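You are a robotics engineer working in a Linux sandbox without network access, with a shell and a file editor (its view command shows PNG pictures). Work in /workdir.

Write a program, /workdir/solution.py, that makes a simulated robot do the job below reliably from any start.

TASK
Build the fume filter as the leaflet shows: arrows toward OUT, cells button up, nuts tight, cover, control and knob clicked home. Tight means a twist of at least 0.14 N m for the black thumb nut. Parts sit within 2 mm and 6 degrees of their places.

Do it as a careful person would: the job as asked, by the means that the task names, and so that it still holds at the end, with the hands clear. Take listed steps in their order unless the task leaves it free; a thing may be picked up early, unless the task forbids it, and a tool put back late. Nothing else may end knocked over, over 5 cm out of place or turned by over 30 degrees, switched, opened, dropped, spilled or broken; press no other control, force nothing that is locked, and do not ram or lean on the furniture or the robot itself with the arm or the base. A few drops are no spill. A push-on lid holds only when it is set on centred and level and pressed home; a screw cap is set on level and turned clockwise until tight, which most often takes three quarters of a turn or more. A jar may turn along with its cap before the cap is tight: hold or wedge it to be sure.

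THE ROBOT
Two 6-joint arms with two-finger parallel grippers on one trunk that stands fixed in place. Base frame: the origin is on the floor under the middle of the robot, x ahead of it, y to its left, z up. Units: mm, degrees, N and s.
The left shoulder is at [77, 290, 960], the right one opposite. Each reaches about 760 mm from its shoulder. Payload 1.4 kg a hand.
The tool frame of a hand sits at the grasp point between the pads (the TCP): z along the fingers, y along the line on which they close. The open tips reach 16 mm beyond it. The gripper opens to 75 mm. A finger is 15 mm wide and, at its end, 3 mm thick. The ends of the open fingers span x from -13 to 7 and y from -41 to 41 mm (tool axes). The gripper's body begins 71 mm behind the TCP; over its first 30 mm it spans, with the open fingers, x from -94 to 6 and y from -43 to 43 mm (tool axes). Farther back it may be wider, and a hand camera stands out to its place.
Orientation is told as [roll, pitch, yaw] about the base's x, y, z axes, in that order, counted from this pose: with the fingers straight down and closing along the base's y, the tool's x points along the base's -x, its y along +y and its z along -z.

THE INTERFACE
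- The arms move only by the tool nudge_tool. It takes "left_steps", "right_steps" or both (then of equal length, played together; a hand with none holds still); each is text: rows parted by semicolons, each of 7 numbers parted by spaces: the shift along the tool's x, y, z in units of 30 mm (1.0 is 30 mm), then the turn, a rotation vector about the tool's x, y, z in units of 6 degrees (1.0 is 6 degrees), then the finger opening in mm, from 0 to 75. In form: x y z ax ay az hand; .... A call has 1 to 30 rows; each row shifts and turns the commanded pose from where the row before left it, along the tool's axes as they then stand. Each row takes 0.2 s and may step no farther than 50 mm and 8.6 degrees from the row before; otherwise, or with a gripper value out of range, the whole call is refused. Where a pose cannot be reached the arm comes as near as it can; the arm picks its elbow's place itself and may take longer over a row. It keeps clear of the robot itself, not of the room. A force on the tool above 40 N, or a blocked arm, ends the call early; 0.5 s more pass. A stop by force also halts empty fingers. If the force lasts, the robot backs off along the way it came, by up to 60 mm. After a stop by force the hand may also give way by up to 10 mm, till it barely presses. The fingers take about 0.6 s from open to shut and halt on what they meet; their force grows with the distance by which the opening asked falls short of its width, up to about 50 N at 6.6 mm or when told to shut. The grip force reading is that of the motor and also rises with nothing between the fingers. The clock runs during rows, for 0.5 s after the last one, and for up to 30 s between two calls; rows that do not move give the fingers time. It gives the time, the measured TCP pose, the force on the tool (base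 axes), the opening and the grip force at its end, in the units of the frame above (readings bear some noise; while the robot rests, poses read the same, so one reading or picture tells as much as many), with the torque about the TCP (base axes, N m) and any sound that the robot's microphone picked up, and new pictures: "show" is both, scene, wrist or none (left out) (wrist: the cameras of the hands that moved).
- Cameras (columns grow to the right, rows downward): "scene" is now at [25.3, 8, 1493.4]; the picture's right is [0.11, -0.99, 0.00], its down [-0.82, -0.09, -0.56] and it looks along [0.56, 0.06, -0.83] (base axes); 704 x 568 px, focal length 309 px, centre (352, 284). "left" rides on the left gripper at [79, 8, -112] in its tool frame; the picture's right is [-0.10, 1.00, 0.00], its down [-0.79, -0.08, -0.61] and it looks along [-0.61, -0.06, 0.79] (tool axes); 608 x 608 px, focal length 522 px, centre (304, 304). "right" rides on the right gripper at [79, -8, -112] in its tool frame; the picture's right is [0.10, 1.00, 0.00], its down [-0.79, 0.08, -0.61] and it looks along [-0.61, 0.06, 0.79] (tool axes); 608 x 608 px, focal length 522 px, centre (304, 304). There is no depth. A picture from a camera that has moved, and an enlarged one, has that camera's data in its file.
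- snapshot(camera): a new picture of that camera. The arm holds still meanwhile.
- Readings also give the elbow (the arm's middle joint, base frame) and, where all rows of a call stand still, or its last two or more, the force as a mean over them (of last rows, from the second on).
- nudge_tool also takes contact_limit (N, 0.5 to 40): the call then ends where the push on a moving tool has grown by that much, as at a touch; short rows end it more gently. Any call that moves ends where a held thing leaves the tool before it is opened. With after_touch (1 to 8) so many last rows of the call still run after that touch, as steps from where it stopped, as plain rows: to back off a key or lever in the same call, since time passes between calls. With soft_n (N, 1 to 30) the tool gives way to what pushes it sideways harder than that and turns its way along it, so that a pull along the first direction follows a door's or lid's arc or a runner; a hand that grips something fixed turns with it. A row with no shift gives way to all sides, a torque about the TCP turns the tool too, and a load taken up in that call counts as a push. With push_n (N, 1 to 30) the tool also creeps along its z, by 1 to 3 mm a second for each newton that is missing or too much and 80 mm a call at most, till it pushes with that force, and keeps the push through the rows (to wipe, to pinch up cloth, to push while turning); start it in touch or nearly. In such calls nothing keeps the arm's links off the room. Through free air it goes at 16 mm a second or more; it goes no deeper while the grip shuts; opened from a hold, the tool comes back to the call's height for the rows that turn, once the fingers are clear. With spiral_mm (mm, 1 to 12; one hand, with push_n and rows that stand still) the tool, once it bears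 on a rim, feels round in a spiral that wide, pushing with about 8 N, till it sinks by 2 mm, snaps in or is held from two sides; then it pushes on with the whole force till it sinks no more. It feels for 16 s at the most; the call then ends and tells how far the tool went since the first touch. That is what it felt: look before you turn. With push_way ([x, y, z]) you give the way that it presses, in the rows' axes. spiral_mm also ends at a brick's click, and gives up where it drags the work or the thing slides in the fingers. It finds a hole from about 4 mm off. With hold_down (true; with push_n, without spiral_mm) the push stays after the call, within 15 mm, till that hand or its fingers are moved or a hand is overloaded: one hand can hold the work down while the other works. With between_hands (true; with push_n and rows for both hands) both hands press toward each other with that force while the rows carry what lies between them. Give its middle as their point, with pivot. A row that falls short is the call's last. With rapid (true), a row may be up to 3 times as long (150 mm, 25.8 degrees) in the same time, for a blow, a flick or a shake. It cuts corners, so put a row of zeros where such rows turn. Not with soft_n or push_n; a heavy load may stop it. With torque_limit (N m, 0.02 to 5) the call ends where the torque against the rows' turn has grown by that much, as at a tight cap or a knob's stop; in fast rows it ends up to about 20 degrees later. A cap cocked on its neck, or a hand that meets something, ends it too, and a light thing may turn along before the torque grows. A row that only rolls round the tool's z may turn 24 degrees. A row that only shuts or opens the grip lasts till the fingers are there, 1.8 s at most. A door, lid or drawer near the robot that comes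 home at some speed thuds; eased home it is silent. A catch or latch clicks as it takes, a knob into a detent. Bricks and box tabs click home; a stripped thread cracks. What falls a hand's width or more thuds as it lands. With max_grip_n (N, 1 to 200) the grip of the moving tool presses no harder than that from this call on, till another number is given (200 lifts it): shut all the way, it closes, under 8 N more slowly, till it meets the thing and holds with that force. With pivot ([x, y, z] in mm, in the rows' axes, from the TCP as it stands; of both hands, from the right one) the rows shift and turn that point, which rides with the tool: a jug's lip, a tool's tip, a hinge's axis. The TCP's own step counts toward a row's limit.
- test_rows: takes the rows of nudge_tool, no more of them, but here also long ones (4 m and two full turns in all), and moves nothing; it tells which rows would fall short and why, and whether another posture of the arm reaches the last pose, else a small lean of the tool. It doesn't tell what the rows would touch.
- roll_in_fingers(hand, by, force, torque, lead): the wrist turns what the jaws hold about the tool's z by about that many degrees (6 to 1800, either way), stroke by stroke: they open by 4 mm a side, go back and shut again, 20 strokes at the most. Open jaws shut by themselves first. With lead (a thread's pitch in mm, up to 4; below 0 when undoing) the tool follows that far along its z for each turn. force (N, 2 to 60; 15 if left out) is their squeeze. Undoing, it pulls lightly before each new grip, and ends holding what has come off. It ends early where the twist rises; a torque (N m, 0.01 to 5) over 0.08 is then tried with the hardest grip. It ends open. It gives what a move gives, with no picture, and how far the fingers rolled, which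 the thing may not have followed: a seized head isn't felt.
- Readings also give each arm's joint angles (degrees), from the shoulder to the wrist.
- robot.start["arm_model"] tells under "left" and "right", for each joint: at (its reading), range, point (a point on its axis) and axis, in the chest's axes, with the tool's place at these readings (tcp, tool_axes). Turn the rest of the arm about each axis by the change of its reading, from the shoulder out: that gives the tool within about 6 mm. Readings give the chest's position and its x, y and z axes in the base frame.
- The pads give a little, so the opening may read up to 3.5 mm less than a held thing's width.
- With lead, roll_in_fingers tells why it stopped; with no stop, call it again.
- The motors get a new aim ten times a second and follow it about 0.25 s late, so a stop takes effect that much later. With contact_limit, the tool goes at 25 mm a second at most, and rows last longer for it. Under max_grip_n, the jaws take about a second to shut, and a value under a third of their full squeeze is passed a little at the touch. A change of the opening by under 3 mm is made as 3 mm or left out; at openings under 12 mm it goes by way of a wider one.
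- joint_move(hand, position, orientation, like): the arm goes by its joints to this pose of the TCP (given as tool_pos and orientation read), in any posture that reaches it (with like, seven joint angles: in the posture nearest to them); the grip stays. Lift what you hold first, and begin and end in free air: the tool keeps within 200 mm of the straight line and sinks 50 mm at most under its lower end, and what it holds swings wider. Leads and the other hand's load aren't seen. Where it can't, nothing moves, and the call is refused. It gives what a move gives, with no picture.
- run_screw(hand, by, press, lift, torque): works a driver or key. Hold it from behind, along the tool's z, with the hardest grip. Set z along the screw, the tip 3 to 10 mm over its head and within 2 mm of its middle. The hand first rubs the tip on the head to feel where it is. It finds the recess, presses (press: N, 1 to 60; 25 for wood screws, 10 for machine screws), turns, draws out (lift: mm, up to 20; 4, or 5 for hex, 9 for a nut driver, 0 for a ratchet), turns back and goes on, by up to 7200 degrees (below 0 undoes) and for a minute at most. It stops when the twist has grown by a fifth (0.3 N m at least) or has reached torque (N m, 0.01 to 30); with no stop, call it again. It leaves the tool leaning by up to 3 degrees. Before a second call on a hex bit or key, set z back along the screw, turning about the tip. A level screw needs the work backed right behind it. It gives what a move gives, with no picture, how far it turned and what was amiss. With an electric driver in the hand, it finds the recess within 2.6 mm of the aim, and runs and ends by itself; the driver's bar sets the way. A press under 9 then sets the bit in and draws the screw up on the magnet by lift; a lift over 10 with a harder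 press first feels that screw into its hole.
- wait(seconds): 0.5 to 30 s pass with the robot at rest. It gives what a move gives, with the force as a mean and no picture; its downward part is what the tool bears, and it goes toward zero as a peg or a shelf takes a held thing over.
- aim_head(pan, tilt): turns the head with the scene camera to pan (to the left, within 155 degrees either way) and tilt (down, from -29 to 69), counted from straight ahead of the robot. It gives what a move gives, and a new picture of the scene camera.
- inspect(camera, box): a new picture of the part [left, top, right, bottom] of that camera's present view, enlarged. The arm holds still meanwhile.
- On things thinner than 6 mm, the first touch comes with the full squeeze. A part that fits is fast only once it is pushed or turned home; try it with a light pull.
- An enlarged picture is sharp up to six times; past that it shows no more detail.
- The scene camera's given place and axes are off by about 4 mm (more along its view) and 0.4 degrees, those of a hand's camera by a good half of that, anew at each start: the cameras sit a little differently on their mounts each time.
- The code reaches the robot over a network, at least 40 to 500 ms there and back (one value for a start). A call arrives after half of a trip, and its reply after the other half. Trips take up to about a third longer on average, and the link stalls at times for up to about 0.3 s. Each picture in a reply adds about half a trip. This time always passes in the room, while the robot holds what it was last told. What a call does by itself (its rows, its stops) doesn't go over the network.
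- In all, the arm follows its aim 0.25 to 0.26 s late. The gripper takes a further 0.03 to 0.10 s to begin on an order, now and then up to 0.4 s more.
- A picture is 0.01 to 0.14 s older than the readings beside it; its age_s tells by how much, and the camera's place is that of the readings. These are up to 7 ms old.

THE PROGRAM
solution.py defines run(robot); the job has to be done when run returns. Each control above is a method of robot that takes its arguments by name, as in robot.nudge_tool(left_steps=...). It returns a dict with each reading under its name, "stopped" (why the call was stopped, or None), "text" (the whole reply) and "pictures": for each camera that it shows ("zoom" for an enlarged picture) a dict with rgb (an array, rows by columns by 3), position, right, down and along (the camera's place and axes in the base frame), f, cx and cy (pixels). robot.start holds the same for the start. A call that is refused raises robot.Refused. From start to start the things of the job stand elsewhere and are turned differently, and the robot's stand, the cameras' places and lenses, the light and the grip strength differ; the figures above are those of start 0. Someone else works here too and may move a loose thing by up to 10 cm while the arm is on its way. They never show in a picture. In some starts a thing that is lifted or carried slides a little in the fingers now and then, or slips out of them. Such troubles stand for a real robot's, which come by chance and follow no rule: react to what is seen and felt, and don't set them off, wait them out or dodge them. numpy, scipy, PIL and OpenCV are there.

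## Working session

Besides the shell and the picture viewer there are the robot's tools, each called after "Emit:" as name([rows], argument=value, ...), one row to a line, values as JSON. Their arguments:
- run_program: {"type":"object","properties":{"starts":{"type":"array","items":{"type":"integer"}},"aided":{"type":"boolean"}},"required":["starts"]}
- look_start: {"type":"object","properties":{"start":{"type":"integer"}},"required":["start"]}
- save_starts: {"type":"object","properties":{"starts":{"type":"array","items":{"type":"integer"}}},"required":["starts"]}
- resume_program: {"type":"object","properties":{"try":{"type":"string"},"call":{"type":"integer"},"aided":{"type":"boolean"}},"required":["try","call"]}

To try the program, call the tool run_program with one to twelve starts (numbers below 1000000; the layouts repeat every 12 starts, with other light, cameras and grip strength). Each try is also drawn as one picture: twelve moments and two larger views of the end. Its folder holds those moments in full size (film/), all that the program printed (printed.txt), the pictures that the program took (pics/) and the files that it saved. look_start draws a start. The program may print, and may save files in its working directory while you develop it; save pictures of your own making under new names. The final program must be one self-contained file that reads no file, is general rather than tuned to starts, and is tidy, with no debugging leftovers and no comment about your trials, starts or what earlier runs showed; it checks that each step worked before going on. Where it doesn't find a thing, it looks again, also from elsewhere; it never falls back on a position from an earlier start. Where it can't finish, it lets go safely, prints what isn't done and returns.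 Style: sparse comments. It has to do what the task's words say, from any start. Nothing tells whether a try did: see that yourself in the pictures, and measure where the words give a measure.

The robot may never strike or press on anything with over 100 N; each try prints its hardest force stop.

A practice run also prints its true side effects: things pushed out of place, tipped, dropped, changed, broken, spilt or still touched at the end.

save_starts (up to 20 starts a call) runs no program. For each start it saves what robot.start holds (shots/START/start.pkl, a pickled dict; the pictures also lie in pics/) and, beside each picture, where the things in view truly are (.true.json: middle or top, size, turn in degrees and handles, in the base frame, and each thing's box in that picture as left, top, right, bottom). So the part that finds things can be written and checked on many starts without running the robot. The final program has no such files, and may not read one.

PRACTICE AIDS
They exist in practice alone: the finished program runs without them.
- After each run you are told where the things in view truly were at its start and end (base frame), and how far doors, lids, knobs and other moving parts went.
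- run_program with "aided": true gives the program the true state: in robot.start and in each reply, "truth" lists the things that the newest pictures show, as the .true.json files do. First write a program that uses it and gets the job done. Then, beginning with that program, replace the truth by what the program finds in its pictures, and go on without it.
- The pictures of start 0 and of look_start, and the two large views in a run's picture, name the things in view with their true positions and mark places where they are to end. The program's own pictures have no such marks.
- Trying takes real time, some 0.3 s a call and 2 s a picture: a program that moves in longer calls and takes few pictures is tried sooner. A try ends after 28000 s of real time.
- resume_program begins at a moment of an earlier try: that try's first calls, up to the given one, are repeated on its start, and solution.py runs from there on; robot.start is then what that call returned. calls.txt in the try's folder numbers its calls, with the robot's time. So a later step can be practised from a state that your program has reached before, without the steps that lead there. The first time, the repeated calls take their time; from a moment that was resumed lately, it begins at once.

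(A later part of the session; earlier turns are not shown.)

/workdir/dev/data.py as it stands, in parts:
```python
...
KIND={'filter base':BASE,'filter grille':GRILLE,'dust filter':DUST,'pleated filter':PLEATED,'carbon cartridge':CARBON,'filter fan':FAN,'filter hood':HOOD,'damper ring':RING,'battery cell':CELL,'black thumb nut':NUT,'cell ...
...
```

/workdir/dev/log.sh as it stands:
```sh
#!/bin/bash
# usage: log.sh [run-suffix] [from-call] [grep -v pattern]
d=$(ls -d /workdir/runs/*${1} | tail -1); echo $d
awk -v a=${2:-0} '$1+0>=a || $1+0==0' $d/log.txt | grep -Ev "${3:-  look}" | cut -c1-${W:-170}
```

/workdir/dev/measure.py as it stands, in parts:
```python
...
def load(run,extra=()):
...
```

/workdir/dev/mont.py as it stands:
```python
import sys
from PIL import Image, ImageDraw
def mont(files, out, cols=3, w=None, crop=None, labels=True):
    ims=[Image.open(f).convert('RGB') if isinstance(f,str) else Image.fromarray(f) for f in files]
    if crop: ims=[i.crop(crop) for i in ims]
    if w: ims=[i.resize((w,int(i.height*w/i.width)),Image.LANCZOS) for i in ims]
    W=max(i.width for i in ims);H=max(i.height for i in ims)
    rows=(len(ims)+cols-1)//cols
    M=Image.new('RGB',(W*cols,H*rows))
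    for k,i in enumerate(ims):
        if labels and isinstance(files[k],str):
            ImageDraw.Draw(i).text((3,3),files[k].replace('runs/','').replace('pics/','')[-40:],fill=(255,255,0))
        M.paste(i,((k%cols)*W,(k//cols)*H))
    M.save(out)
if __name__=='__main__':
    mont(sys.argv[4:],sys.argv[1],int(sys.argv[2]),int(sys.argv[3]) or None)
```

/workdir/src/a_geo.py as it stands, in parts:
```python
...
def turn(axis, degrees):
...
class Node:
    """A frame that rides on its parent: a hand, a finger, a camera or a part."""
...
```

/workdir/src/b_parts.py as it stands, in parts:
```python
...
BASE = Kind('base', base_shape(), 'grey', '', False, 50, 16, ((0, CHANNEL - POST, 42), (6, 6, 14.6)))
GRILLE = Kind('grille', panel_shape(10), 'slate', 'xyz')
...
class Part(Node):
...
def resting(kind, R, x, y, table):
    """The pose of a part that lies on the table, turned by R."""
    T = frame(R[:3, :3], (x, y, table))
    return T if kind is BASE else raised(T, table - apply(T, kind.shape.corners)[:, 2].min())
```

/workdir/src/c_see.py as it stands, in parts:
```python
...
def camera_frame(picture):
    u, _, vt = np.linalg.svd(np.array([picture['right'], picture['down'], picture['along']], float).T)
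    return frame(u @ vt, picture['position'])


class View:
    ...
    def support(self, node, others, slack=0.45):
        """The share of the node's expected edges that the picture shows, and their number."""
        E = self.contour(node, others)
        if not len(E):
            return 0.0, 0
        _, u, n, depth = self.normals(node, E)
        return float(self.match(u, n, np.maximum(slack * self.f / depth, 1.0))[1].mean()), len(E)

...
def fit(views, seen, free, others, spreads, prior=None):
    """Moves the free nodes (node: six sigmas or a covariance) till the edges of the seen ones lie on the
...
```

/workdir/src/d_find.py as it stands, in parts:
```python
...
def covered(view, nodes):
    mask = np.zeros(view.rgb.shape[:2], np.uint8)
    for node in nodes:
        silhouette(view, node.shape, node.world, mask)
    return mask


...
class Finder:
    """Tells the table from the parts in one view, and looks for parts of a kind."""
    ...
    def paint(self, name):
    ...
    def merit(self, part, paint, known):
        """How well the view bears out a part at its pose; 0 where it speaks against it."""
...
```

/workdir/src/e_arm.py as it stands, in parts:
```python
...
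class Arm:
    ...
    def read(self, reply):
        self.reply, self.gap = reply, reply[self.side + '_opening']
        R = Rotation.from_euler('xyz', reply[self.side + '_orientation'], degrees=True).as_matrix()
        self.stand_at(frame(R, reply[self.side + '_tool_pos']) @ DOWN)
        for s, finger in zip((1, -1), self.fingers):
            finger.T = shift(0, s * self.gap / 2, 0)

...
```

```bash
cd /workdir && W=190 dev/log.sh 031_start0 0 "  look|MARK| take| gap|settle|landed|survey|base\?|press" | sed 's/\.0,/,/g; s/\.0\]/]/g' | head -70;  W=190 dev/log.sh 031_start3 0 "  look|MARK| take| gap|settle|landed|survey|base\?|press" | head -40
```

```text
/workdir/runs/031_start0
  16    16 aside speed control [417.  -77.  744.5] [ 440.  -335.   744.5] right
  47    71 drag right 3.79 [425.  -45.  734.5]
  67   104 fetch grille [447.5 379.1 759.5] left 1.80 10.00 19.97
 105   166    down [-0.3  0.3 -0.2  0.2  0.1  0. ] [-0.3  1.5  0.1 -0.4 -0.7 -0.8] [-0.37, -0.15, 2.63]
 109   169    seen [-1.2  1.6  1.5  1.2  1.4  0.1] [-0.  -0.3  0.6 -0.3 -0.  -0. ] [1.79, -1.94, 1.96]
 134   210    down [ 0.1  0.1  0.7  0.2 -0.2  0.1] [-0.3  1.4  1.  -1.4 -0.8 -0.7] [-0.34, -0.17, 1.78]
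 138   213    seen [-2.   2.4  2.   1.4  1.7  0.2] [ 0.  -0.2  0.3 -0.1  0.1  0. ] [-0.7, 0.35, 0.01]
 165   260    down [-0.7 -0.  -0.1  0.3  0.3 -0. ] [-0.2  1.5  1.  -1.6 -0.8 -0.6] [0.5, -0.38, 4.29]
 169   263    seen [-2.5  2.1  2.3  1.6  2.2 -0.1] [ 0.1 -0.3  0.5 -0.3  0.1  0. ] [-2.58, 1.91, -0.17]
 169   263 CHANGED the grille does not go in
 190   296 fetch grille [446.5 129.6 759.5] left 1.80 10.00 19.97
 234   373    down [-0.5 -0.2 -0.1 -0.2 -0.4 -0.1] [-0.2  1.6  0.3 -0.7 -0.7 -0.5] [-0.14, -0.1, 1.97]
 238   376    seen [-0.9  0.8  1.6  3.4  3.8  0.1] [-0.  -0.3  0.6 -0.3 -0.  -0. ] [-0.66, 0.5, 0.56]
 263   423    stall [ 2.7 -2.1 20.  -0.2 -0.4 -0.1] [-0.1  2.1  2.  -2.4 -0.6 -0.5] [1.48, -1.28, 8.22]
 264   440    > nudge_tool the left tool went since the first touch: [0.1, 0.1, -2.1]
 265   441    seek [ 3.7 -5.3 19.1 -3.6 -4.5 -0.7] [0. 0. 0. 0. 0. 0.] None
 266   442    down [ 4.1 -5.2 18.4 -3.7 -4.6 -0.6] [ 0.   1.2  1.1 -2.2 -0.  -0. ] [0.85, -0.2, 5.92]
 291   486    down [-0.   0.   0.2 -0.2 -0.2  0.2] [-0.2  1.3  0.8 -1.1 -0.8 -0.7] [-0.5, -0.08, 2.02]
 295   489    seen [-2.1  1.8  1.4  0.6  1.1 -0.2] [ 0.1 -0.3  0.6 -0.3  0.  -0. ] [1.72, -1.21, 1.18]
 295   489 CHANGED the grille does not go in
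 317   523 fetch grille [445.7 128.5 759.5] left 1.80 10.00 19.97
 346   571    down [-0.6 -0.1  0.5 -0.5 -0.  -0.1] [-0.2  1.5  0.6 -1.  -0.7 -0.4] [0.09, -0.34, 2.21]
 350   575    seen [-2.5  2.1  1.6  0.6  1.5 -0.5] [ 0.  -0.3  0.6 -0.3  0.  -0. ] [-0.09, 0.44, 0.32]
 367   601    down [-0.6  0.1  0.7 -1.4 -0.3 -0.4] [-0.1  1.6  0.4 -0.9 -0.6 -0.6] [-0.44, 0.02, 1.67]
 371   604    seen [-2.3  2.   1.4 -0.5  1.1 -0.9] [ 0.1 -0.2  0.4 -0.2  0.1 -0. ] [0.67, -0.92, 0.38]
 378   616    > nudge_tool stopped in row 6 (left hand): the held thing left the tool; the commanded pose is now the measured one
 378   616 CHANGED stopped in row 6 (left hand): the held thing left the tool; the commanded pose is now the measured one
 385   625 stage grille [697.7 118.3 759.5] left 8.99 10.00 40.96
 425   694 fetch grille [443.2 128.  759.5] left 1.75 10.00 20.00
 461   749    down [0.3 0.4 0.2 0.1 0.3 0. ] [-0.2  1.4  0.8 -1.1 -0.6 -0.6] [0.29, -0.12, 2.47]
 465   752    seen [-1.7  2.3 -2.   6.4  6.2 -0. ] [-0.1 -0.3  0.6 -0.4  0.  -0. ] [0.83, -0.1, 1.18]
 485   786    down [-0.3  0.1 -0.2 -0.4 -0.4 -0.1] [-0.2  1.3  0.9 -1.2 -0.8 -0.5] [-0.62, 0.15, 2.21]
 489   790    seen [-2.1  1.3  1.5 -0.   0.9 -1.3] [ 0.  -0.3  0.6 -0.3  0.   0. ] [-0.05, -0.18, 0.41]
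 505   815    down [-0.5  0.1 -0.3 -0.5 -0.4 -0.1] [-0.2  1.7  0.4 -0.9 -0.7 -0.6] [-0.26, -0.32, 2.02]
 509   818    seen [-2.2  1.5  1.5 -0.   0.4 -1.4] [ 0.  -0.1  0.3 -0.2  0.  -0. ] [0.13, -0.44, 0.81]
 509   818 CHANGED the grille does not go in
 530   850 fetch grille [443.9 130.2 759.5] left 1.80 10.00 19.98
 559   899    down [-0.1 -0.   0.4 -0.   0.1 -0.1] [-0.1  1.7 -0.2 -0.2 -0.5 -0.4] [-0.52, 0.14, 2.05]
 563   902    seen [-1.9  2.4  1.6  0.8  0.8 -0.1] [ 0.  -0.3  0.5 -0.2 -0.  -0. ] [-0.22, 0.26, 0.35]
 577   926    stall [ 0.4 -0.8 19.2 -0.8 -1.1 -0.2] [-0.2  2.   1.4 -2.2 -0.7 -0.4] [-0.2, -0.07, 6.05]
 578   938    > nudge_tool the left tool went since the first touch: [-0.4, -0.4, -19.7] | stopped in row 1 (left hand): it sank and bears again, or is held from two sides; the commanded pos
 579   939    seek [-0.7 -1.9  0.6 -0.6 -0.9 -0.4] [0. 0. 0. 0. 0. 0.] None
 579   939    down [-0.7 -1.9  0.6 -0.6 -0.9 -0.4] [0. 0. 0. 0. 0. 0.] None
 583   942    seen [-3.4  2.4  2.4  0.6  1.1 -1.8] [ 0.  -0.3  0.5 -0.3  0.   0. ] [-1, 0.56, -0.14]
 605   981    stall [-0.1 -0.5 18.4 -0.6 -0.8 -0.2] [-0.2  2.1  1.3 -2.1 -0.7 -0.3] [-0.01, -0.11, 6.48]
 606   989    > nudge_tool the left tool went since the first touch: [0.2, 0.3, -19.6] | stopped in row 1 (left hand): it sank and bears again, or is held from two sides; the commanded pose 
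 607   990    seek [-0.5 -0.5  0.2 -0.2  0.  -0.3] [0. 0. 0. 0. 0. 0.] None
 607   990    down [-0.5 -0.5  0.2 -0.2  0.  -0.3] [0. 0. 0. 0. 0. 0.] None
 611   993    seen [-1.8  1.3  1.3  0.3  1.  -1.2] [ 0.  -0.2  0.4 -0.2  0.  -0. ] [2.03, -1.82, 1.27]
 611   993 CHANGED the grille does not go in
 633  1027 fetch grille [444.4 129.2 759.5] left 1.80 10.00 19.97
 664  1078    stall [ 0.2 -0.9 18.6  0.1  0.3  0.3] [-0.2  1.7  2.  -2.8 -0.7 -0.8] [0.38, -0.54, 7.72]
 665  1082    > nudge_tool the left tool went since the first touch: [-0.3, 0.5, -19.4] | stopped in row 1 (left hand): it sank and bears again, or is held from two sides; the commanded pose
 666  1083    seek [-0.7 -0.6  0.5  0.1  0.3  0.1] [0. 0. 0. 0. 0. 0.] None
 666  1083    down [-0.7 -0.6  0.5  0.1  0.3  0.1] [0. 0. 0. 0. 0. 0.] None
 670  1086    seen [ 0.9 -1.1 -1.7 -5.4 -5.   0.5] [ 0.  -0.2  0.4 -0.2  0.1 -0. ] [2.05, -1.09, 2.29]
 709  1164    stall [ 0.8  0.1 18.8 -0.3 -0.2  0.2] [-0.1  2.   1.4 -2.3 -0.8 -0.7] [0.25, 0.02, 5.81]
 710  1169    > nudge_tool the left tool went since the first touch: [-0.2, -0.2, -19.5] | stopped in row 1 (left hand): it sank and bears again, or is held from two sides; the commanded pos
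 711  1170    seek [ 0.  -0.1  0.3  0.1  0.6  0. ] [0. 0. 0. 0. 0. 0.] None
 711  1170    down [ 0.  -0.1  0.3  0.1  0.6  0. ] [0. 0. 0. 0. 0. 0.] None
 715  1173    seen [-1.8  1.2  1.3  0.   1.4 -1.2] [ 0.  -0.3  0.7 -0.4  0.1 -0. ] [-0.03, 0.06, 0.89]
 732  1200    down [ 0.1  0.8  0.1 -0.2  0.2  0.1] [-0.1  1.3  0.9 -1.2 -0.5 -0.5] [-0.72, 0.17, 2.3]
 736  1203    seen [-2.   2.   1.8  0.5  1.7 -0.8] [-0.  -0.2  0.5 -0.3  0.  -0. ] [1.82, -1.23, 0.92]
 736  1203 CHANGED the grille does not go in
 759  1238 fetch grille [443.9 129.7 759.5] left 1.80 10.00 19.97
 795  1297    down [ 0.   0.2  0.2 -0.5 -0.1 -0.1] [-0.   1.3  1.3 -1.6 -0.3 -0.4] [-1.08, 0.52, 3.56]
 799  1300    seen [-2.5  2.9  2.9  0.7  1.2 -1. ] [ 0.  -0.3  0.5 -0.3 -0.  -0. ] [-2.96, 1.93, 0.07]
 819  1334    down [-0.   0.1  0.3 -0.   0.4  0.1] [-0.   1.3  0.7 -0.9 -0.4 -0.6] [-0.1, 0.17, 2.97]
 823  1338    seen [-1.5  1.9  2.4  1.6  2.2 -0.2] [-0.1 -0.2  0.4 -0.3 -0.1 -0.1] [-2.08, 1.18, 0.78]
/workdir/runs/031_start3
  16    18 aside damper ring [390.5 -26.9 739.3] [ 425.  -215.   739.3] right
  48    87 aside speed control [ 384.  -141.6  745.3] [ 485.  -260.   745.3] right
  74   134 aside damper ring [ 515.4 -120.9  739.3] [ 485.  -200.   739.3] right
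 103   187 drag left 3.33 [425.  -45.  735.3]
 133   245 CHANGED the grille is not where it was
 140   256 drag right 0.84 [425.  -45.  735.3]
 158   300 fetch grille [528.2 286.7 760.3] left 2.29 10.00 20.00
 185   357    stall [ 0.5 -0.2  3.4 -0.1  0.6  0.6] [-0.1  2.1  1.4 -2.2 -0.5 -0.8] [2.98, -2.17, 8.8]
 186   374    > nudge_tool the left tool went since the first touch: [0.2, -0.4, 0.2]
 187   376    seek [ 0.1 -1.6  4.9 -0.   0.3  0.1] [0. 0. 0. 0. 0. 0.] None
 189   378    down [ 0.2 -1.9  4.4 -0.1  0.3  0.1] [-0.   0.9  1.1 -1.9  0.  -0. ] [3.23, -2.0, 5.48]
 209   417    down [ 0.2  0.   0.5 -0.7 -0.4 -0.2] [-0.1  2.  -0.6  0.2 -0.4 -0.5] [-0.1, -0.16, 3.07]
 213   420    seen [-1.2  1.1  2.   0.5  0.7 -0.4] [-0.2 -0.2  0.4 -0.3 -0.2 -0.1] [0.41, -0.06, 1.42]
 243   479    down [ 0.3 -0.5 -0.3 -0.1 -0.  -0.2] [-0.1  1.4  0.5 -0.4 -0.4 -0.4] [0.29, -0.14, 2.13]
 247   482    seen [-0.8  0.8  0.9  0.9  0.9 -0.4] [-0.1 -0.2  0.3 -0.2 -0.1 -0. ] [-0.59, 0.28, 0.67]
 253   492 SEAT grille [-59.4  10.   31. ] [ 0.1 -0.1  0.3 -1.3 -0.2 -0.2] true [-58.7  10.6  31. ] yaw 0.00 tilt 0 [746.0, 796.0] real 341
 253   492 stage grille [675.5 150.3 760.3] left 5.99 10.00 44.99
 286   553 fetch grille [424.9 339.2 760.3] left 1.80 10.00 20.00
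 315   609    down [ 0.2 -0.1 -1.  -0.3 -0.3 -0.3] [-0.1  1.5  0.9 -1.1 -0.6 -0.4] [0.67, -0.96, 4.47]
 319   613    seen [-1.1  1.2  0.9  1.   0.6 -0.5] [-0.  -0.1  0.2 -0.1 -0.1  0. ] [-1.58, 1.99, 0.18]
 336   644    down [-0.1 -0.4 -0.2  0.2  0.2 -0.3] [-0.1  1.3  0.9 -0.9 -0.6 -0.3] [0.1, -0.47, 2.13]
 340   648    seen [-1.7  1.7  1.2  1.   0.5 -0.5] [-0.1 -0.2  0.4 -0.2 -0.1 -0. ] [-0.61, 0.32, 0.18]
 357   680    down [-0.2 -0.3  0.6  0.   0.  -0.1] [-0.2  1.3  0.7 -0.8 -0.6 -0.4] [0.08, -0.41, 1.81]
 361   684    seen [-1.7  1.7  1.3  0.7  0.3 -0.5] [-0.1 -0.3  0.5 -0.3 -0.2 -0. ] [-0.57, 0.86, 0.42]
 361   684 CHANGED the grille does not go in
 384   725 CHANGED no grille is to be seen
 391   734 CHANGED no grille is to be seen
 398   744 CHANGED no grille is to be seen
 405   753 CHANGED no grille is to be seen
 412   762 CHANGED no grille is to be seen
 419   771 CHANGED no grille is to be seen
 426   781 CHANGED no grille is to be seen
 433   790 Traceback (most recent call last):
  File "solution.py", line 1694, in run
    try: go(robot)
         ~~^^^^^^^
  File "solution.py", line 1698, in go
    Handler(robot).build()
    ~~~~~~~~~~~~~~~~~~~~^^
```

```bash
cd /workdir && W=190 dev/log.sh 031_start0 0 "MARK" | awk '$1>=96 && $1<=112'; python -c "
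import cv2,numpy as np
ims=[cv2.imread('runs/031_start0/l_%04d.jpg'%k) for k in (168,169)]
cv2.imwrite('/tmp/m.jpg',np.hstack([cv2.resize(i,(700,700)) for i in ims]))"
```

```text
  98   156   settle [0.4 1.1 1.7] 1.64 [-0.2 -0.5  0.6 -0.3 -0.1 -0.1] [37. 48. 70. 41. 88. -3.]
 101   162   settle [-1.   1.1 -0.2] 1.07 [ 0.  -0.2  0.4 -0.   0.1  0.3] [38. 49. 70. 41. 88. -3.]
 102   162   look l [-0.3  0.4  0.  -0.1 -0.1 -0. ] base:0.63 hood:0.43[ 2.9 -3.6 -0.   0.   0.  -0.6] cell:0.83 knob:0.86 damp:0.89 damp:0.89 gril:0.70 thum:0.79 thum:0.74[ 2.7 -1.7 -0.   0
 103   162   look l [ 0.1 -0.1  0.   0.   0.   0. ] gril:0.75
 103   162  landed [-0.5  0.8 -0.3  0.4  0.2  0.1] 1.15
 105   166    down [-0.3  0.3 -0.2  0.2  0.1  0. ] [-0.3  1.5  0.1 -0.4 -0.7 -0.8] [-0.37, -0.15, 2.63]
 106   168    press 5 [-1.3  0.2 -1.   0.3  0.2  0. ] [-0.1  2.6  1.8  1.8  0.1 -0.1] [0.67, -1.11, 7.83]
 108   169   look l [ 0.2  0.2 -1.2  0.   0.1 -0. ] base:0.75 cell:0.80 knob:0.86 damp:0.96 damp:0.98 gril:0.63 thum:0.68
 109   169   look l [ 0.1 -0.1  0.  -0.   0.   0. ] gril:0.69
 109   169    seen [-1.2  1.6  1.5  1.2  1.4  0.1] [-0.  -0.3  0.6 -0.3 -0.  -0. ] [1.79, -1.94, 1.96]
```

View /tmp/m.jpg

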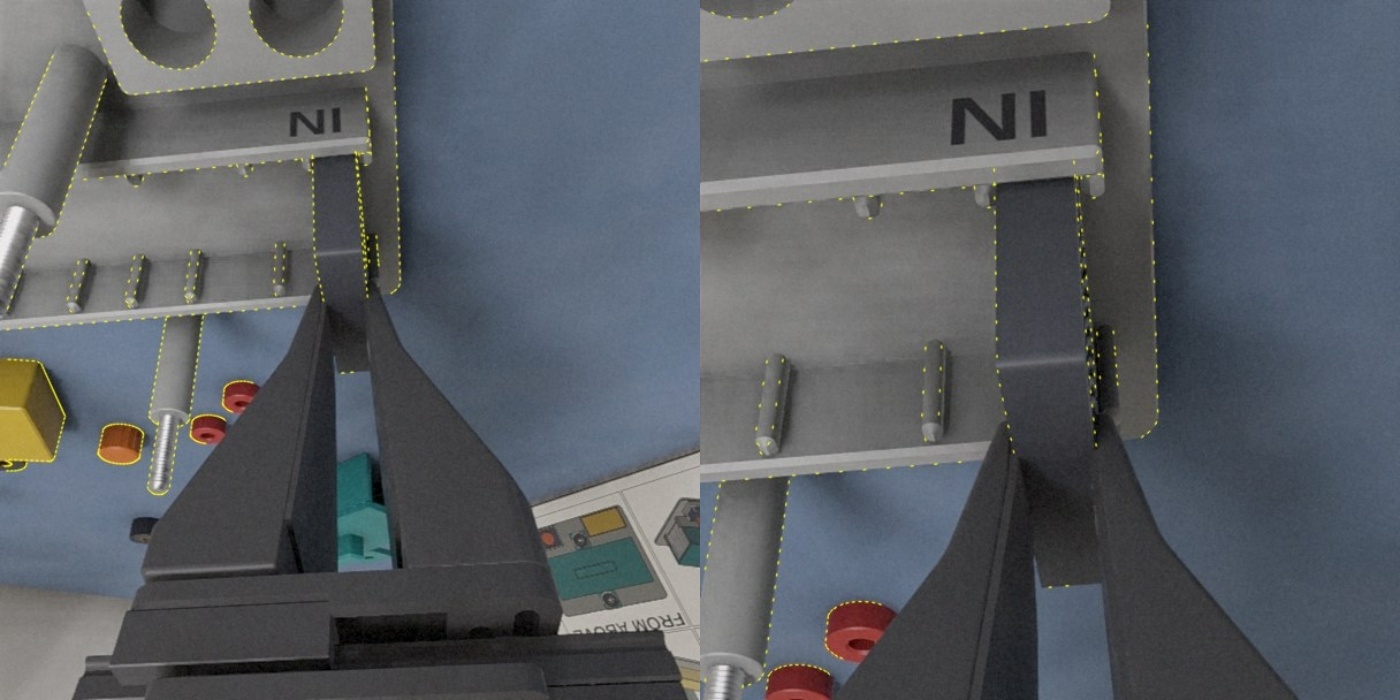

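```bash
cd /workdir && W=230 dev/log.sh 031_start3 0 "MARK|settle" | awk '($1>=128 && $1<=140) || ($1>=362 && $1<=392)'; python -c "
import cv2,numpy as np
a=cv2.imread('runs/031_start3/s_0391.jpg'); b=cv2.imread('runs/031_start3/l_0133.jpg'); print(a.shape)
cv2.imwrite('/tmp/m.jpg',np.hstack([a[:,150:1100],cv2.resize(b,(a.shape[0],)*2)]))"
```

```text
 133   245   look l [ 0.8  2.5 -1.1 -0.1  0.1 -0.2] base:0.65[ 2.1  4.4  0.  -0.   0.   0.5] hood:0.55[-2.   0.5  0.  -0.1 -0.1  1.5] knob:0.84 damp:0.83 damp:0.73 spee:0.60 gril:0.08[ 2.4 -1.4  0.   0.  -0.   0.2] thum:0.65[ 0.5 
 133   245 CHANGED the grille is not where it was
 140   256   base? 0 0.45 [ 2.   3.5  0.  -0.  -0.   0.3]
 140   256   base? 0 0.68 [ 4.   5.6 -0.   0.  -0.   0.4]
 140   256 survey level 735.33 missing [] real 166
 140   256 drag right 0.84 [425.  -45.  735.3]
 384   725   base? 0 0.68 [ 1.2 -1.5 -0.5  0.1 -0.  -0.2]
 384   725 survey level 735.33 missing ['grille'] real 514
 384   725 CHANGED no grille is to be seen
 391   734   base? 0 0.68 [ 0.   0.   0.   0.1 -0.   0. ]
 391   734 survey level 735.33 missing ['grille'] real 522
 391   734 CHANGED no grille is to be seen
(568, 1408, 3)
```

View /tmp/m.jpg

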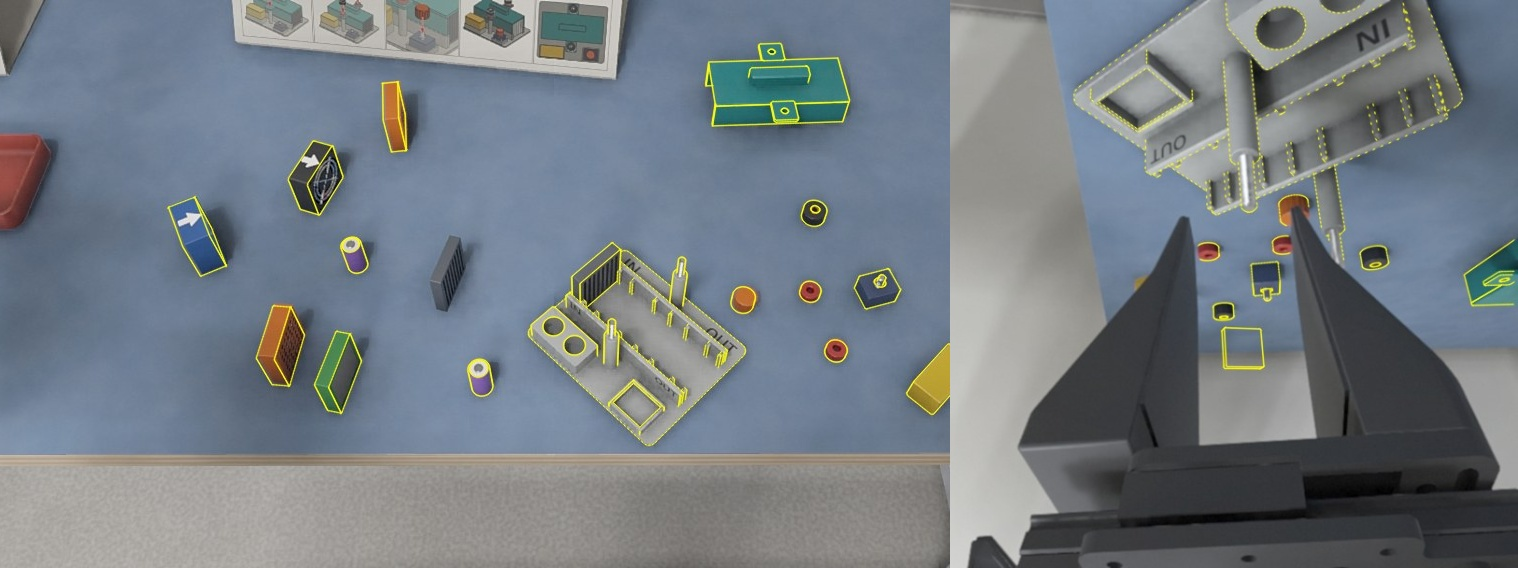

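```bash
cd /workdir && cat dev/t_find.py; ls runs/031_start3/pics | grep -E "^(01[0-9]|39[01])" | tr '\n' ' '; cat > /tmp/t.py <<'E'
exec(open('/workdir/dev/data.py').read())
def pic(f):
    p=json.load(open(f+'.json'));p['rgb']=cv2.imread(f+'.png')[:,:,::-1].copy(); return p
a,b=pic('runs/031_start3/pics/390_zoom'),pic('runs/031_start3/pics/391_zoom')
v=View({**a,'rgb':np.hstack([a['rgb'],b['rgb']])},Node(camera_frame(a)))
F=Finder(v,735.3,[])
p=Part(GRILLE,resting(GRILLE,turn(2,-106),493,126,735.3))
fit([v],[p],{p:(4,4,.05,.1,.1,8)},[],(3,2,2,1.5,1,.7))
m=covered(v,[p])>0
print(p.T[:3,3],v.support(p,[],1.0),np.percentile(F.hue[m],[10,50,90],axis=0),F.table[m].mean(),F.paint('slate')[m].mean(),F.merit(p,F.paint('slate'),[]))
print(np.median(v.rgb[300:400,600:650].reshape(-1,3),axis=0),np.median(v.rgb[m],axis=0))
E
python /tmp/t.py
```

```text
exec(open('/workdir/dev/data.py').read())
ORDER=[BASE,HOOD,COVER,PLEATED,DUST,CARBON,CARBON,KNOB,CELL,CELL,RING,RING,CONTROL,FAN,GRILLE,GRILLE,NUT,NUT]
ims=[]
for i,(s,pic) in enumerate(surveys()):
    if i>=11: break
    t0=time.time(); cam=Node(camera_frame(pic)); v=View(pic,cam); arms=[Node(shift(250,-340,960)@turn(2,-10),shape=Shape([block(190,170,-20,250,30)]))]
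    F=Finder(v,740,arms); K=[]; out=[]; TP=true_parts(s)
    for k in ORDER:
        p=F.find(k,K,len(sys.argv)>1)
        if p is None: out.append(k.name+' MISSING'); continue
        K.append(p); c=[t for t in TP if t.kind is k]
        if not c: continue
        t=min(c,key=lambda t:norm(t.T[:3,3]-p.T[:3,3])); d=p.T[:3,3]-t.T[:3,3]
        if k is BASE: d0=d
        dy=0 if k.is_round else wrap(bearing(p.T[:3,0])-bearing(t.T[:3,0]),360 if k is BASE else 180)
        if norm(d-d0)>7 or abs(dy)>3.5 or abs(p.T[2,2])<.9 or p.merit<.8: out.append('%s %s %.0f m%.2f up%.0f'%(k.name,(d-d0).round(0),dy,p.merit,p.T[2,2]))
    print(s,'%.1fs'%(time.time()-t0),d0.round(0),out); ims.append(overlay(v,K,K))
mont([ims[i][:,250:1300] for i in(1,8)],'/tmp/m.png',1)
015_scene.json 015_scene.png 016_scene.json 016_scene.png 017_zoom.json 017_zoom.png 018_zoom.json 018_zoom.png 390_left.json 390_left.png Traceback (most recent call last):
  File "/tmp/t.py", line 4, in <module>
    a,b=pic('runs/031_start3/pics/390_zoom'),pic('runs/031_start3/pics/391_zoom')
        ~~~^^^^^^^^^^^^^^^^^^^^^^^^^^^^^^^^^
  File "/tmp/t.py", line 3, in pic
    p=json.load(open(f+'.json'));p['rgb']=cv2.imread(f+'.png')[:,:,::-1].copy(); return p
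                ~~~~^^^^^^^^^^^
FileNotFoundError: [Errno 2] No such file or directory: 'runs/031_start3/pics/390_zoom.json'
```

```bash
cd /workdir && ls runs/031_start3/pics | grep zoom.png | sort -n | tail -3; L=($(ls runs/031_start3/pics | grep zoom.png | sort -n | tail -2 | sed 's/.png//')); sed -i "s/390_zoom/${L[0]}/; s/391_zoom/${L[1]}/" /tmp/t.py; python /tmp/t.py; du -sh runs; df -h /workdir | tail -1
```

```text
474_zoom.png
480_zoom.png
481_zoom.png
[490.46 126.14 760.3 ] (0.8005112633783585, 128) [[ 0.02 -0.12 -1.14]
 [ 0.07 -0.05 -0.58]
 [ 0.13 -0.01 -0.23]] 0.40225062 0.53355104 0.0
[ 88.  106.  133.5] [43. 48. 57.]
1.3G	runs
/dev/vda        252G  2.9G   79G   4% /
```

Emit:
save_starts(starts=[24,25,26,27,28,29,30,31,32,33,34,35,36,37,38,39,40,41,42,43])

```text
shots/24: start.pkl, pics/000_scene.true.json, pics/000_right.true.json, pics/000_left.true.json
shots/25: start.pkl, pics/000_scene.true.json, pics/000_right.true.json, pics/000_left.true.json
shots/26: start.pkl, pics/000_scene.true.json, pics/000_right.true.json, pics/000_left.true.json
shots/27: start.pkl, pics/000_scene.true.json, pics/000_right.true.json, pics/000_left.true.json
shots/28: start.pkl, pics/000_scene.true.json, pics/000_right.true.json, pics/000_left.true.json
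shots/29: start.pkl, pics/000_scene.true.json, pics/000_right.true.json, pics/000_left.true.json
shots/30: start.pkl, pics/000_scene.true.json, pics/000_right.true.json, pics/000_left.true.json
shots/31: start.pkl, pics/000_scene.true.json, pics/000_right.true.json, pics/000_left.true.json
shots/32: start.pkl, pics/000_scene.true.json, pics/000_right.true.json, pics/000_left.true.json
shots/33: start.pkl, pics/000_scene.true.json, pics/000_right.true.json, pics/000_left.true.json
shots/34: start.pkl, pics/000_scene.true.json, pics/000_right.true.json, pics/000_left.true.json
shots/35: start.pkl, pics/000_scene.true.json, pics/000_right.true.json, pics/000_left.true.json
shots/36: start.pkl, pics/000_scene.true.json, pics/000_right.true.json, pics/000_left.true.json
shots/37: start.pkl, pics/000_scene.true.json, pics/000_right.true.json, pics/000_left.true.json
shots/38: start.pkl, pics/000_scene.true.json, pics/000_right.true.json, pics/000_left.true.json
shots/39: start.pkl, pics/000_scene.true.json, pics/000_right.true.json, pics/000_left.true.json
shots/40: start.pkl, pics/000_scene.true.json, pics/000_right.true.json, pics/000_left.true.json
shots/41: start.pkl, pics/000_scene.true.json, pics/000_right.true.json, pics/000_left.true.json
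shots/42: start.pkl, pics/000_scene.true.json, pics/000_right.true.json, pics/000_left.true.json
shots/43: start.pkl, pics/000_scene.true.json, pics/000_right.true.json, pics/000_left.true.json
```

Emit:
save_starts(starts=[44,45,46,47,48,49,50,51,52,53,54,55,56,57,58,59,60,61,62,63])

```text
shots/44: start.pkl, pics/000_scene.true.json, pics/000_right.true.json, pics/000_left.true.json
shots/45: start.pkl, pics/000_scene.true.json, pics/000_right.true.json, pics/000_left.true.json
shots/46: start.pkl, pics/000_scene.true.json, pics/000_right.true.json, pics/000_left.true.json
shots/47: start.pkl, pics/000_scene.true.json, pics/000_right.true.json, pics/000_left.true.json
shots/48: start.pkl, pics/000_scene.true.json, pics/000_right.true.json, pics/000_left.true.json
shots/49: start.pkl, pics/000_scene.true.json, pics/000_right.true.json, pics/000_left.true.json
shots/50: start.pkl, pics/000_scene.true.json, pics/000_right.true.json, pics/000_left.true.json
shots/51: start.pkl, pics/000_scene.true.json, pics/000_right.true.json, pics/000_left.true.json
shots/52: start.pkl, pics/000_scene.true.json, pics/000_right.true.json, pics/000_left.true.json
shots/53: start.pkl, pics/000_scene.true.json, pics/000_right.true.json, pics/000_left.true.json
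shots/54: start.pkl, pics/000_scene.true.json, pics/000_right.true.json, pics/000_left.true.json
shots/55: start.pkl, pics/000_scene.true.json, pics/000_right.true.json, pics/000_left.true.json
shots/56: start.pkl, pics/000_scene.true.json, pics/000_right.true.json, pics/000_left.true.json
shots/57: start.pkl, pics/000_scene.true.json, pics/000_right.true.json, pics/000_left.true.json
shots/58: start.pkl, pics/000_scene.true.json, pics/000_right.true.json, pics/000_left.true.json
shots/59: start.pkl, pics/000_scene.true.json, pics/000_right.true.json, pics/000_left.true.json
shots/60: start.pkl, pics/000_scene.true.json, pics/000_right.true.json, pics/000_left.true.json
shots/61: start.pkl, pics/000_scene.true.json, pics/000_right.true.json, pics/000_left.true.json
shots/62: start.pkl, pics/000_scene.true.json, pics/000_right.true.json, pics/000_left.true.json
shots/63: start.pkl, pics/000_scene.true.json, pics/000_right.true.json, pics/000_left.true.json
```

```bash
cd /workdir && cat > /tmp/t.py <<'E'
exec(open('/workdir/dev/data.py').read())
import collections,os
S=collections.defaultdict(list); tab=[]; ims=[]
for s in range(24,64):
    st=pickle.load(open(f'shots/{s}/start.pkl','rb')); pic=st['pictures']['scene']; v=View(pic,Node(camera_frame(pic)))
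    F=Finder(v,740,[]); T=json.load(open(f'shots/{s}/pics/000_scene.true.json'))
    T=T if isinstance(T,list) else T['things']
    tab.append(np.median(v.rgb[(F.table>.9)].reshape(-1,3),axis=0))
    for t in T:
        k=KIND.get(t['name'])
        if not k or k is BASE: continue
        p=Part(k,resting(k,turn(2,t['yaw']),*t['centre'][:2],740))
        fit([v],[p],{p:(6,6,.05,.1,.1,1)},[],(4,3,3,2,2,1.5))
        if v.support(p,[],1.5)[0]<.6: continue
        m=cv2.erode(covered(v,[p]),np.ones((3,3),np.uint8))>0
        if m.sum()>8: S[k.name].append(np.r_[np.median(F.hue[m],axis=0),F.table[m].mean(),F.paint(k.colour)[m].mean(),s])
tab=np.array(tab); print('table',tab.min(0),tab.max(0), np.log(tab[:,0]/tab[:,1]).round(2).min(),np.log(tab[:,0]/tab[:,1]).round(2).max())
for k,a in S.items():
    a=np.array(a); print('%-17s'%k,len(a),*[np.percentile(a[:,i],[2,50,98]) for i in range(5)])
E
python /tmp/t.py
```

```text
table [ 68.  85. 102.] [101. 126. 161.] -0.26 -0.08
grille            25 [0.07 0.09 0.11] [-0.09 -0.07 -0.05] [-1.08 -0.71 -0.26] [0.07 0.24 0.47] [0.42 0.69 0.81]
dust filter       28 [-0.47 -0.3  -0.14] [-0.69 -0.49 -0.36] [-0.74 -0.49 -0.21] [0. 0. 0.] [0.48 0.61 0.96]
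pleated filter    24 [-0.23 -0.13  0.06] [0.04 0.24 0.32] [-0.75 -0.58 -0.38] [0.04 0.07 0.12] [0.28 0.56 0.76]
carbon cartridge  59 [0.76 0.82 0.86] [-0.86 -0.71 -0.63] [-0.66 -0.35 -0.05] [0. 0. 0.] [0.36 0.5  0.79]
fan               18 [0.1  0.13 0.16] [-0.14 -0.1  -0.07] [-0.9  -0.77 -0.62] [0.06 0.16 0.27] [0.38 0.52 0.66]
hood              11 [-0.85 -0.84 -0.81] [-0.19 -0.18 -0.17] [-0.44 -0.36 -0.3 ] [0. 0. 0.] [0.99 0.99 1.  ]
cell              61 [0.22 0.27 0.34] [-0.03  0.13  0.34] [-0.26  0.14  0.43] [0. 0. 0.] [0.43 0.54 0.65]
damper ring       45 [0.77 0.9  1.03] [-0.12 -0.08 -0.03] [-0.43 -0.3  -0.09] [0. 0. 0.] [0.13 0.52 0.74]
thumb nut         47 [0.11 0.16 0.22] [-0.24 -0.16 -0.1 ] [-0.99 -0.82 -0.69] [0.02 0.18 0.27] [0.39 0.51 0.7 ]
cell cover        28 [0.33 0.37 0.39] [-1.47 -1.4  -1.3 ] [-0.17 -0.02  0.06] [0. 0. 0.] [0.92 0.99 1.  ]
speed control     18 [-0.01  0.01  0.03] [0.07 0.11 0.13] [-0.5  -0.39 -0.27] [0.05 0.1  0.25] [0.37 0.53 0.66]
knob              1 [0.75 0.75 0.75] [-0.62 -0.62 -0.62] [-0.06 -0.06 -0.06] [0. 0. 0.] [0.36 0.36 0.36]
```

```bash
cd /workdir && python - <<'E'
import pickle
C=pickle.load(open('/workdir/runs/031_start0/calls.pkl','rb'))
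print(C[107][0],C[107][2]['text'][-400:]); print(C[108][2].keys()); print(C[108][2]['text'][-300:])
E
sed -n '105,112p' runs/031_start0/calls.txt | cut -c1-150; ls runs/031_start0/pics | sort -n | awk -F_ '$1>100 && $1<140' | grep png | tr '\n' ' '
```

```text
snapshot taken
dict_keys(['stopped', 'text', '1.86 times; it has an f, cx and cy of its own', 'truth'])
1.86 times; it has an f, cx and cy of its own
105 166.1 s nudge_tool
106 167.7 s nudge_tool
107 169.3 s nudge_tool
108 169.4 s snapshot
109 169.8 s inspect
110 172.8 s nudge_tool
111 173.6 s joint_move
112 175.7 s nudge_tool
101_left.png 110_left.png 114_left.png 115_zoom.png 124_left.png 125_zoom.png 130_left.png 131_zoom.png 136_left.png 
```

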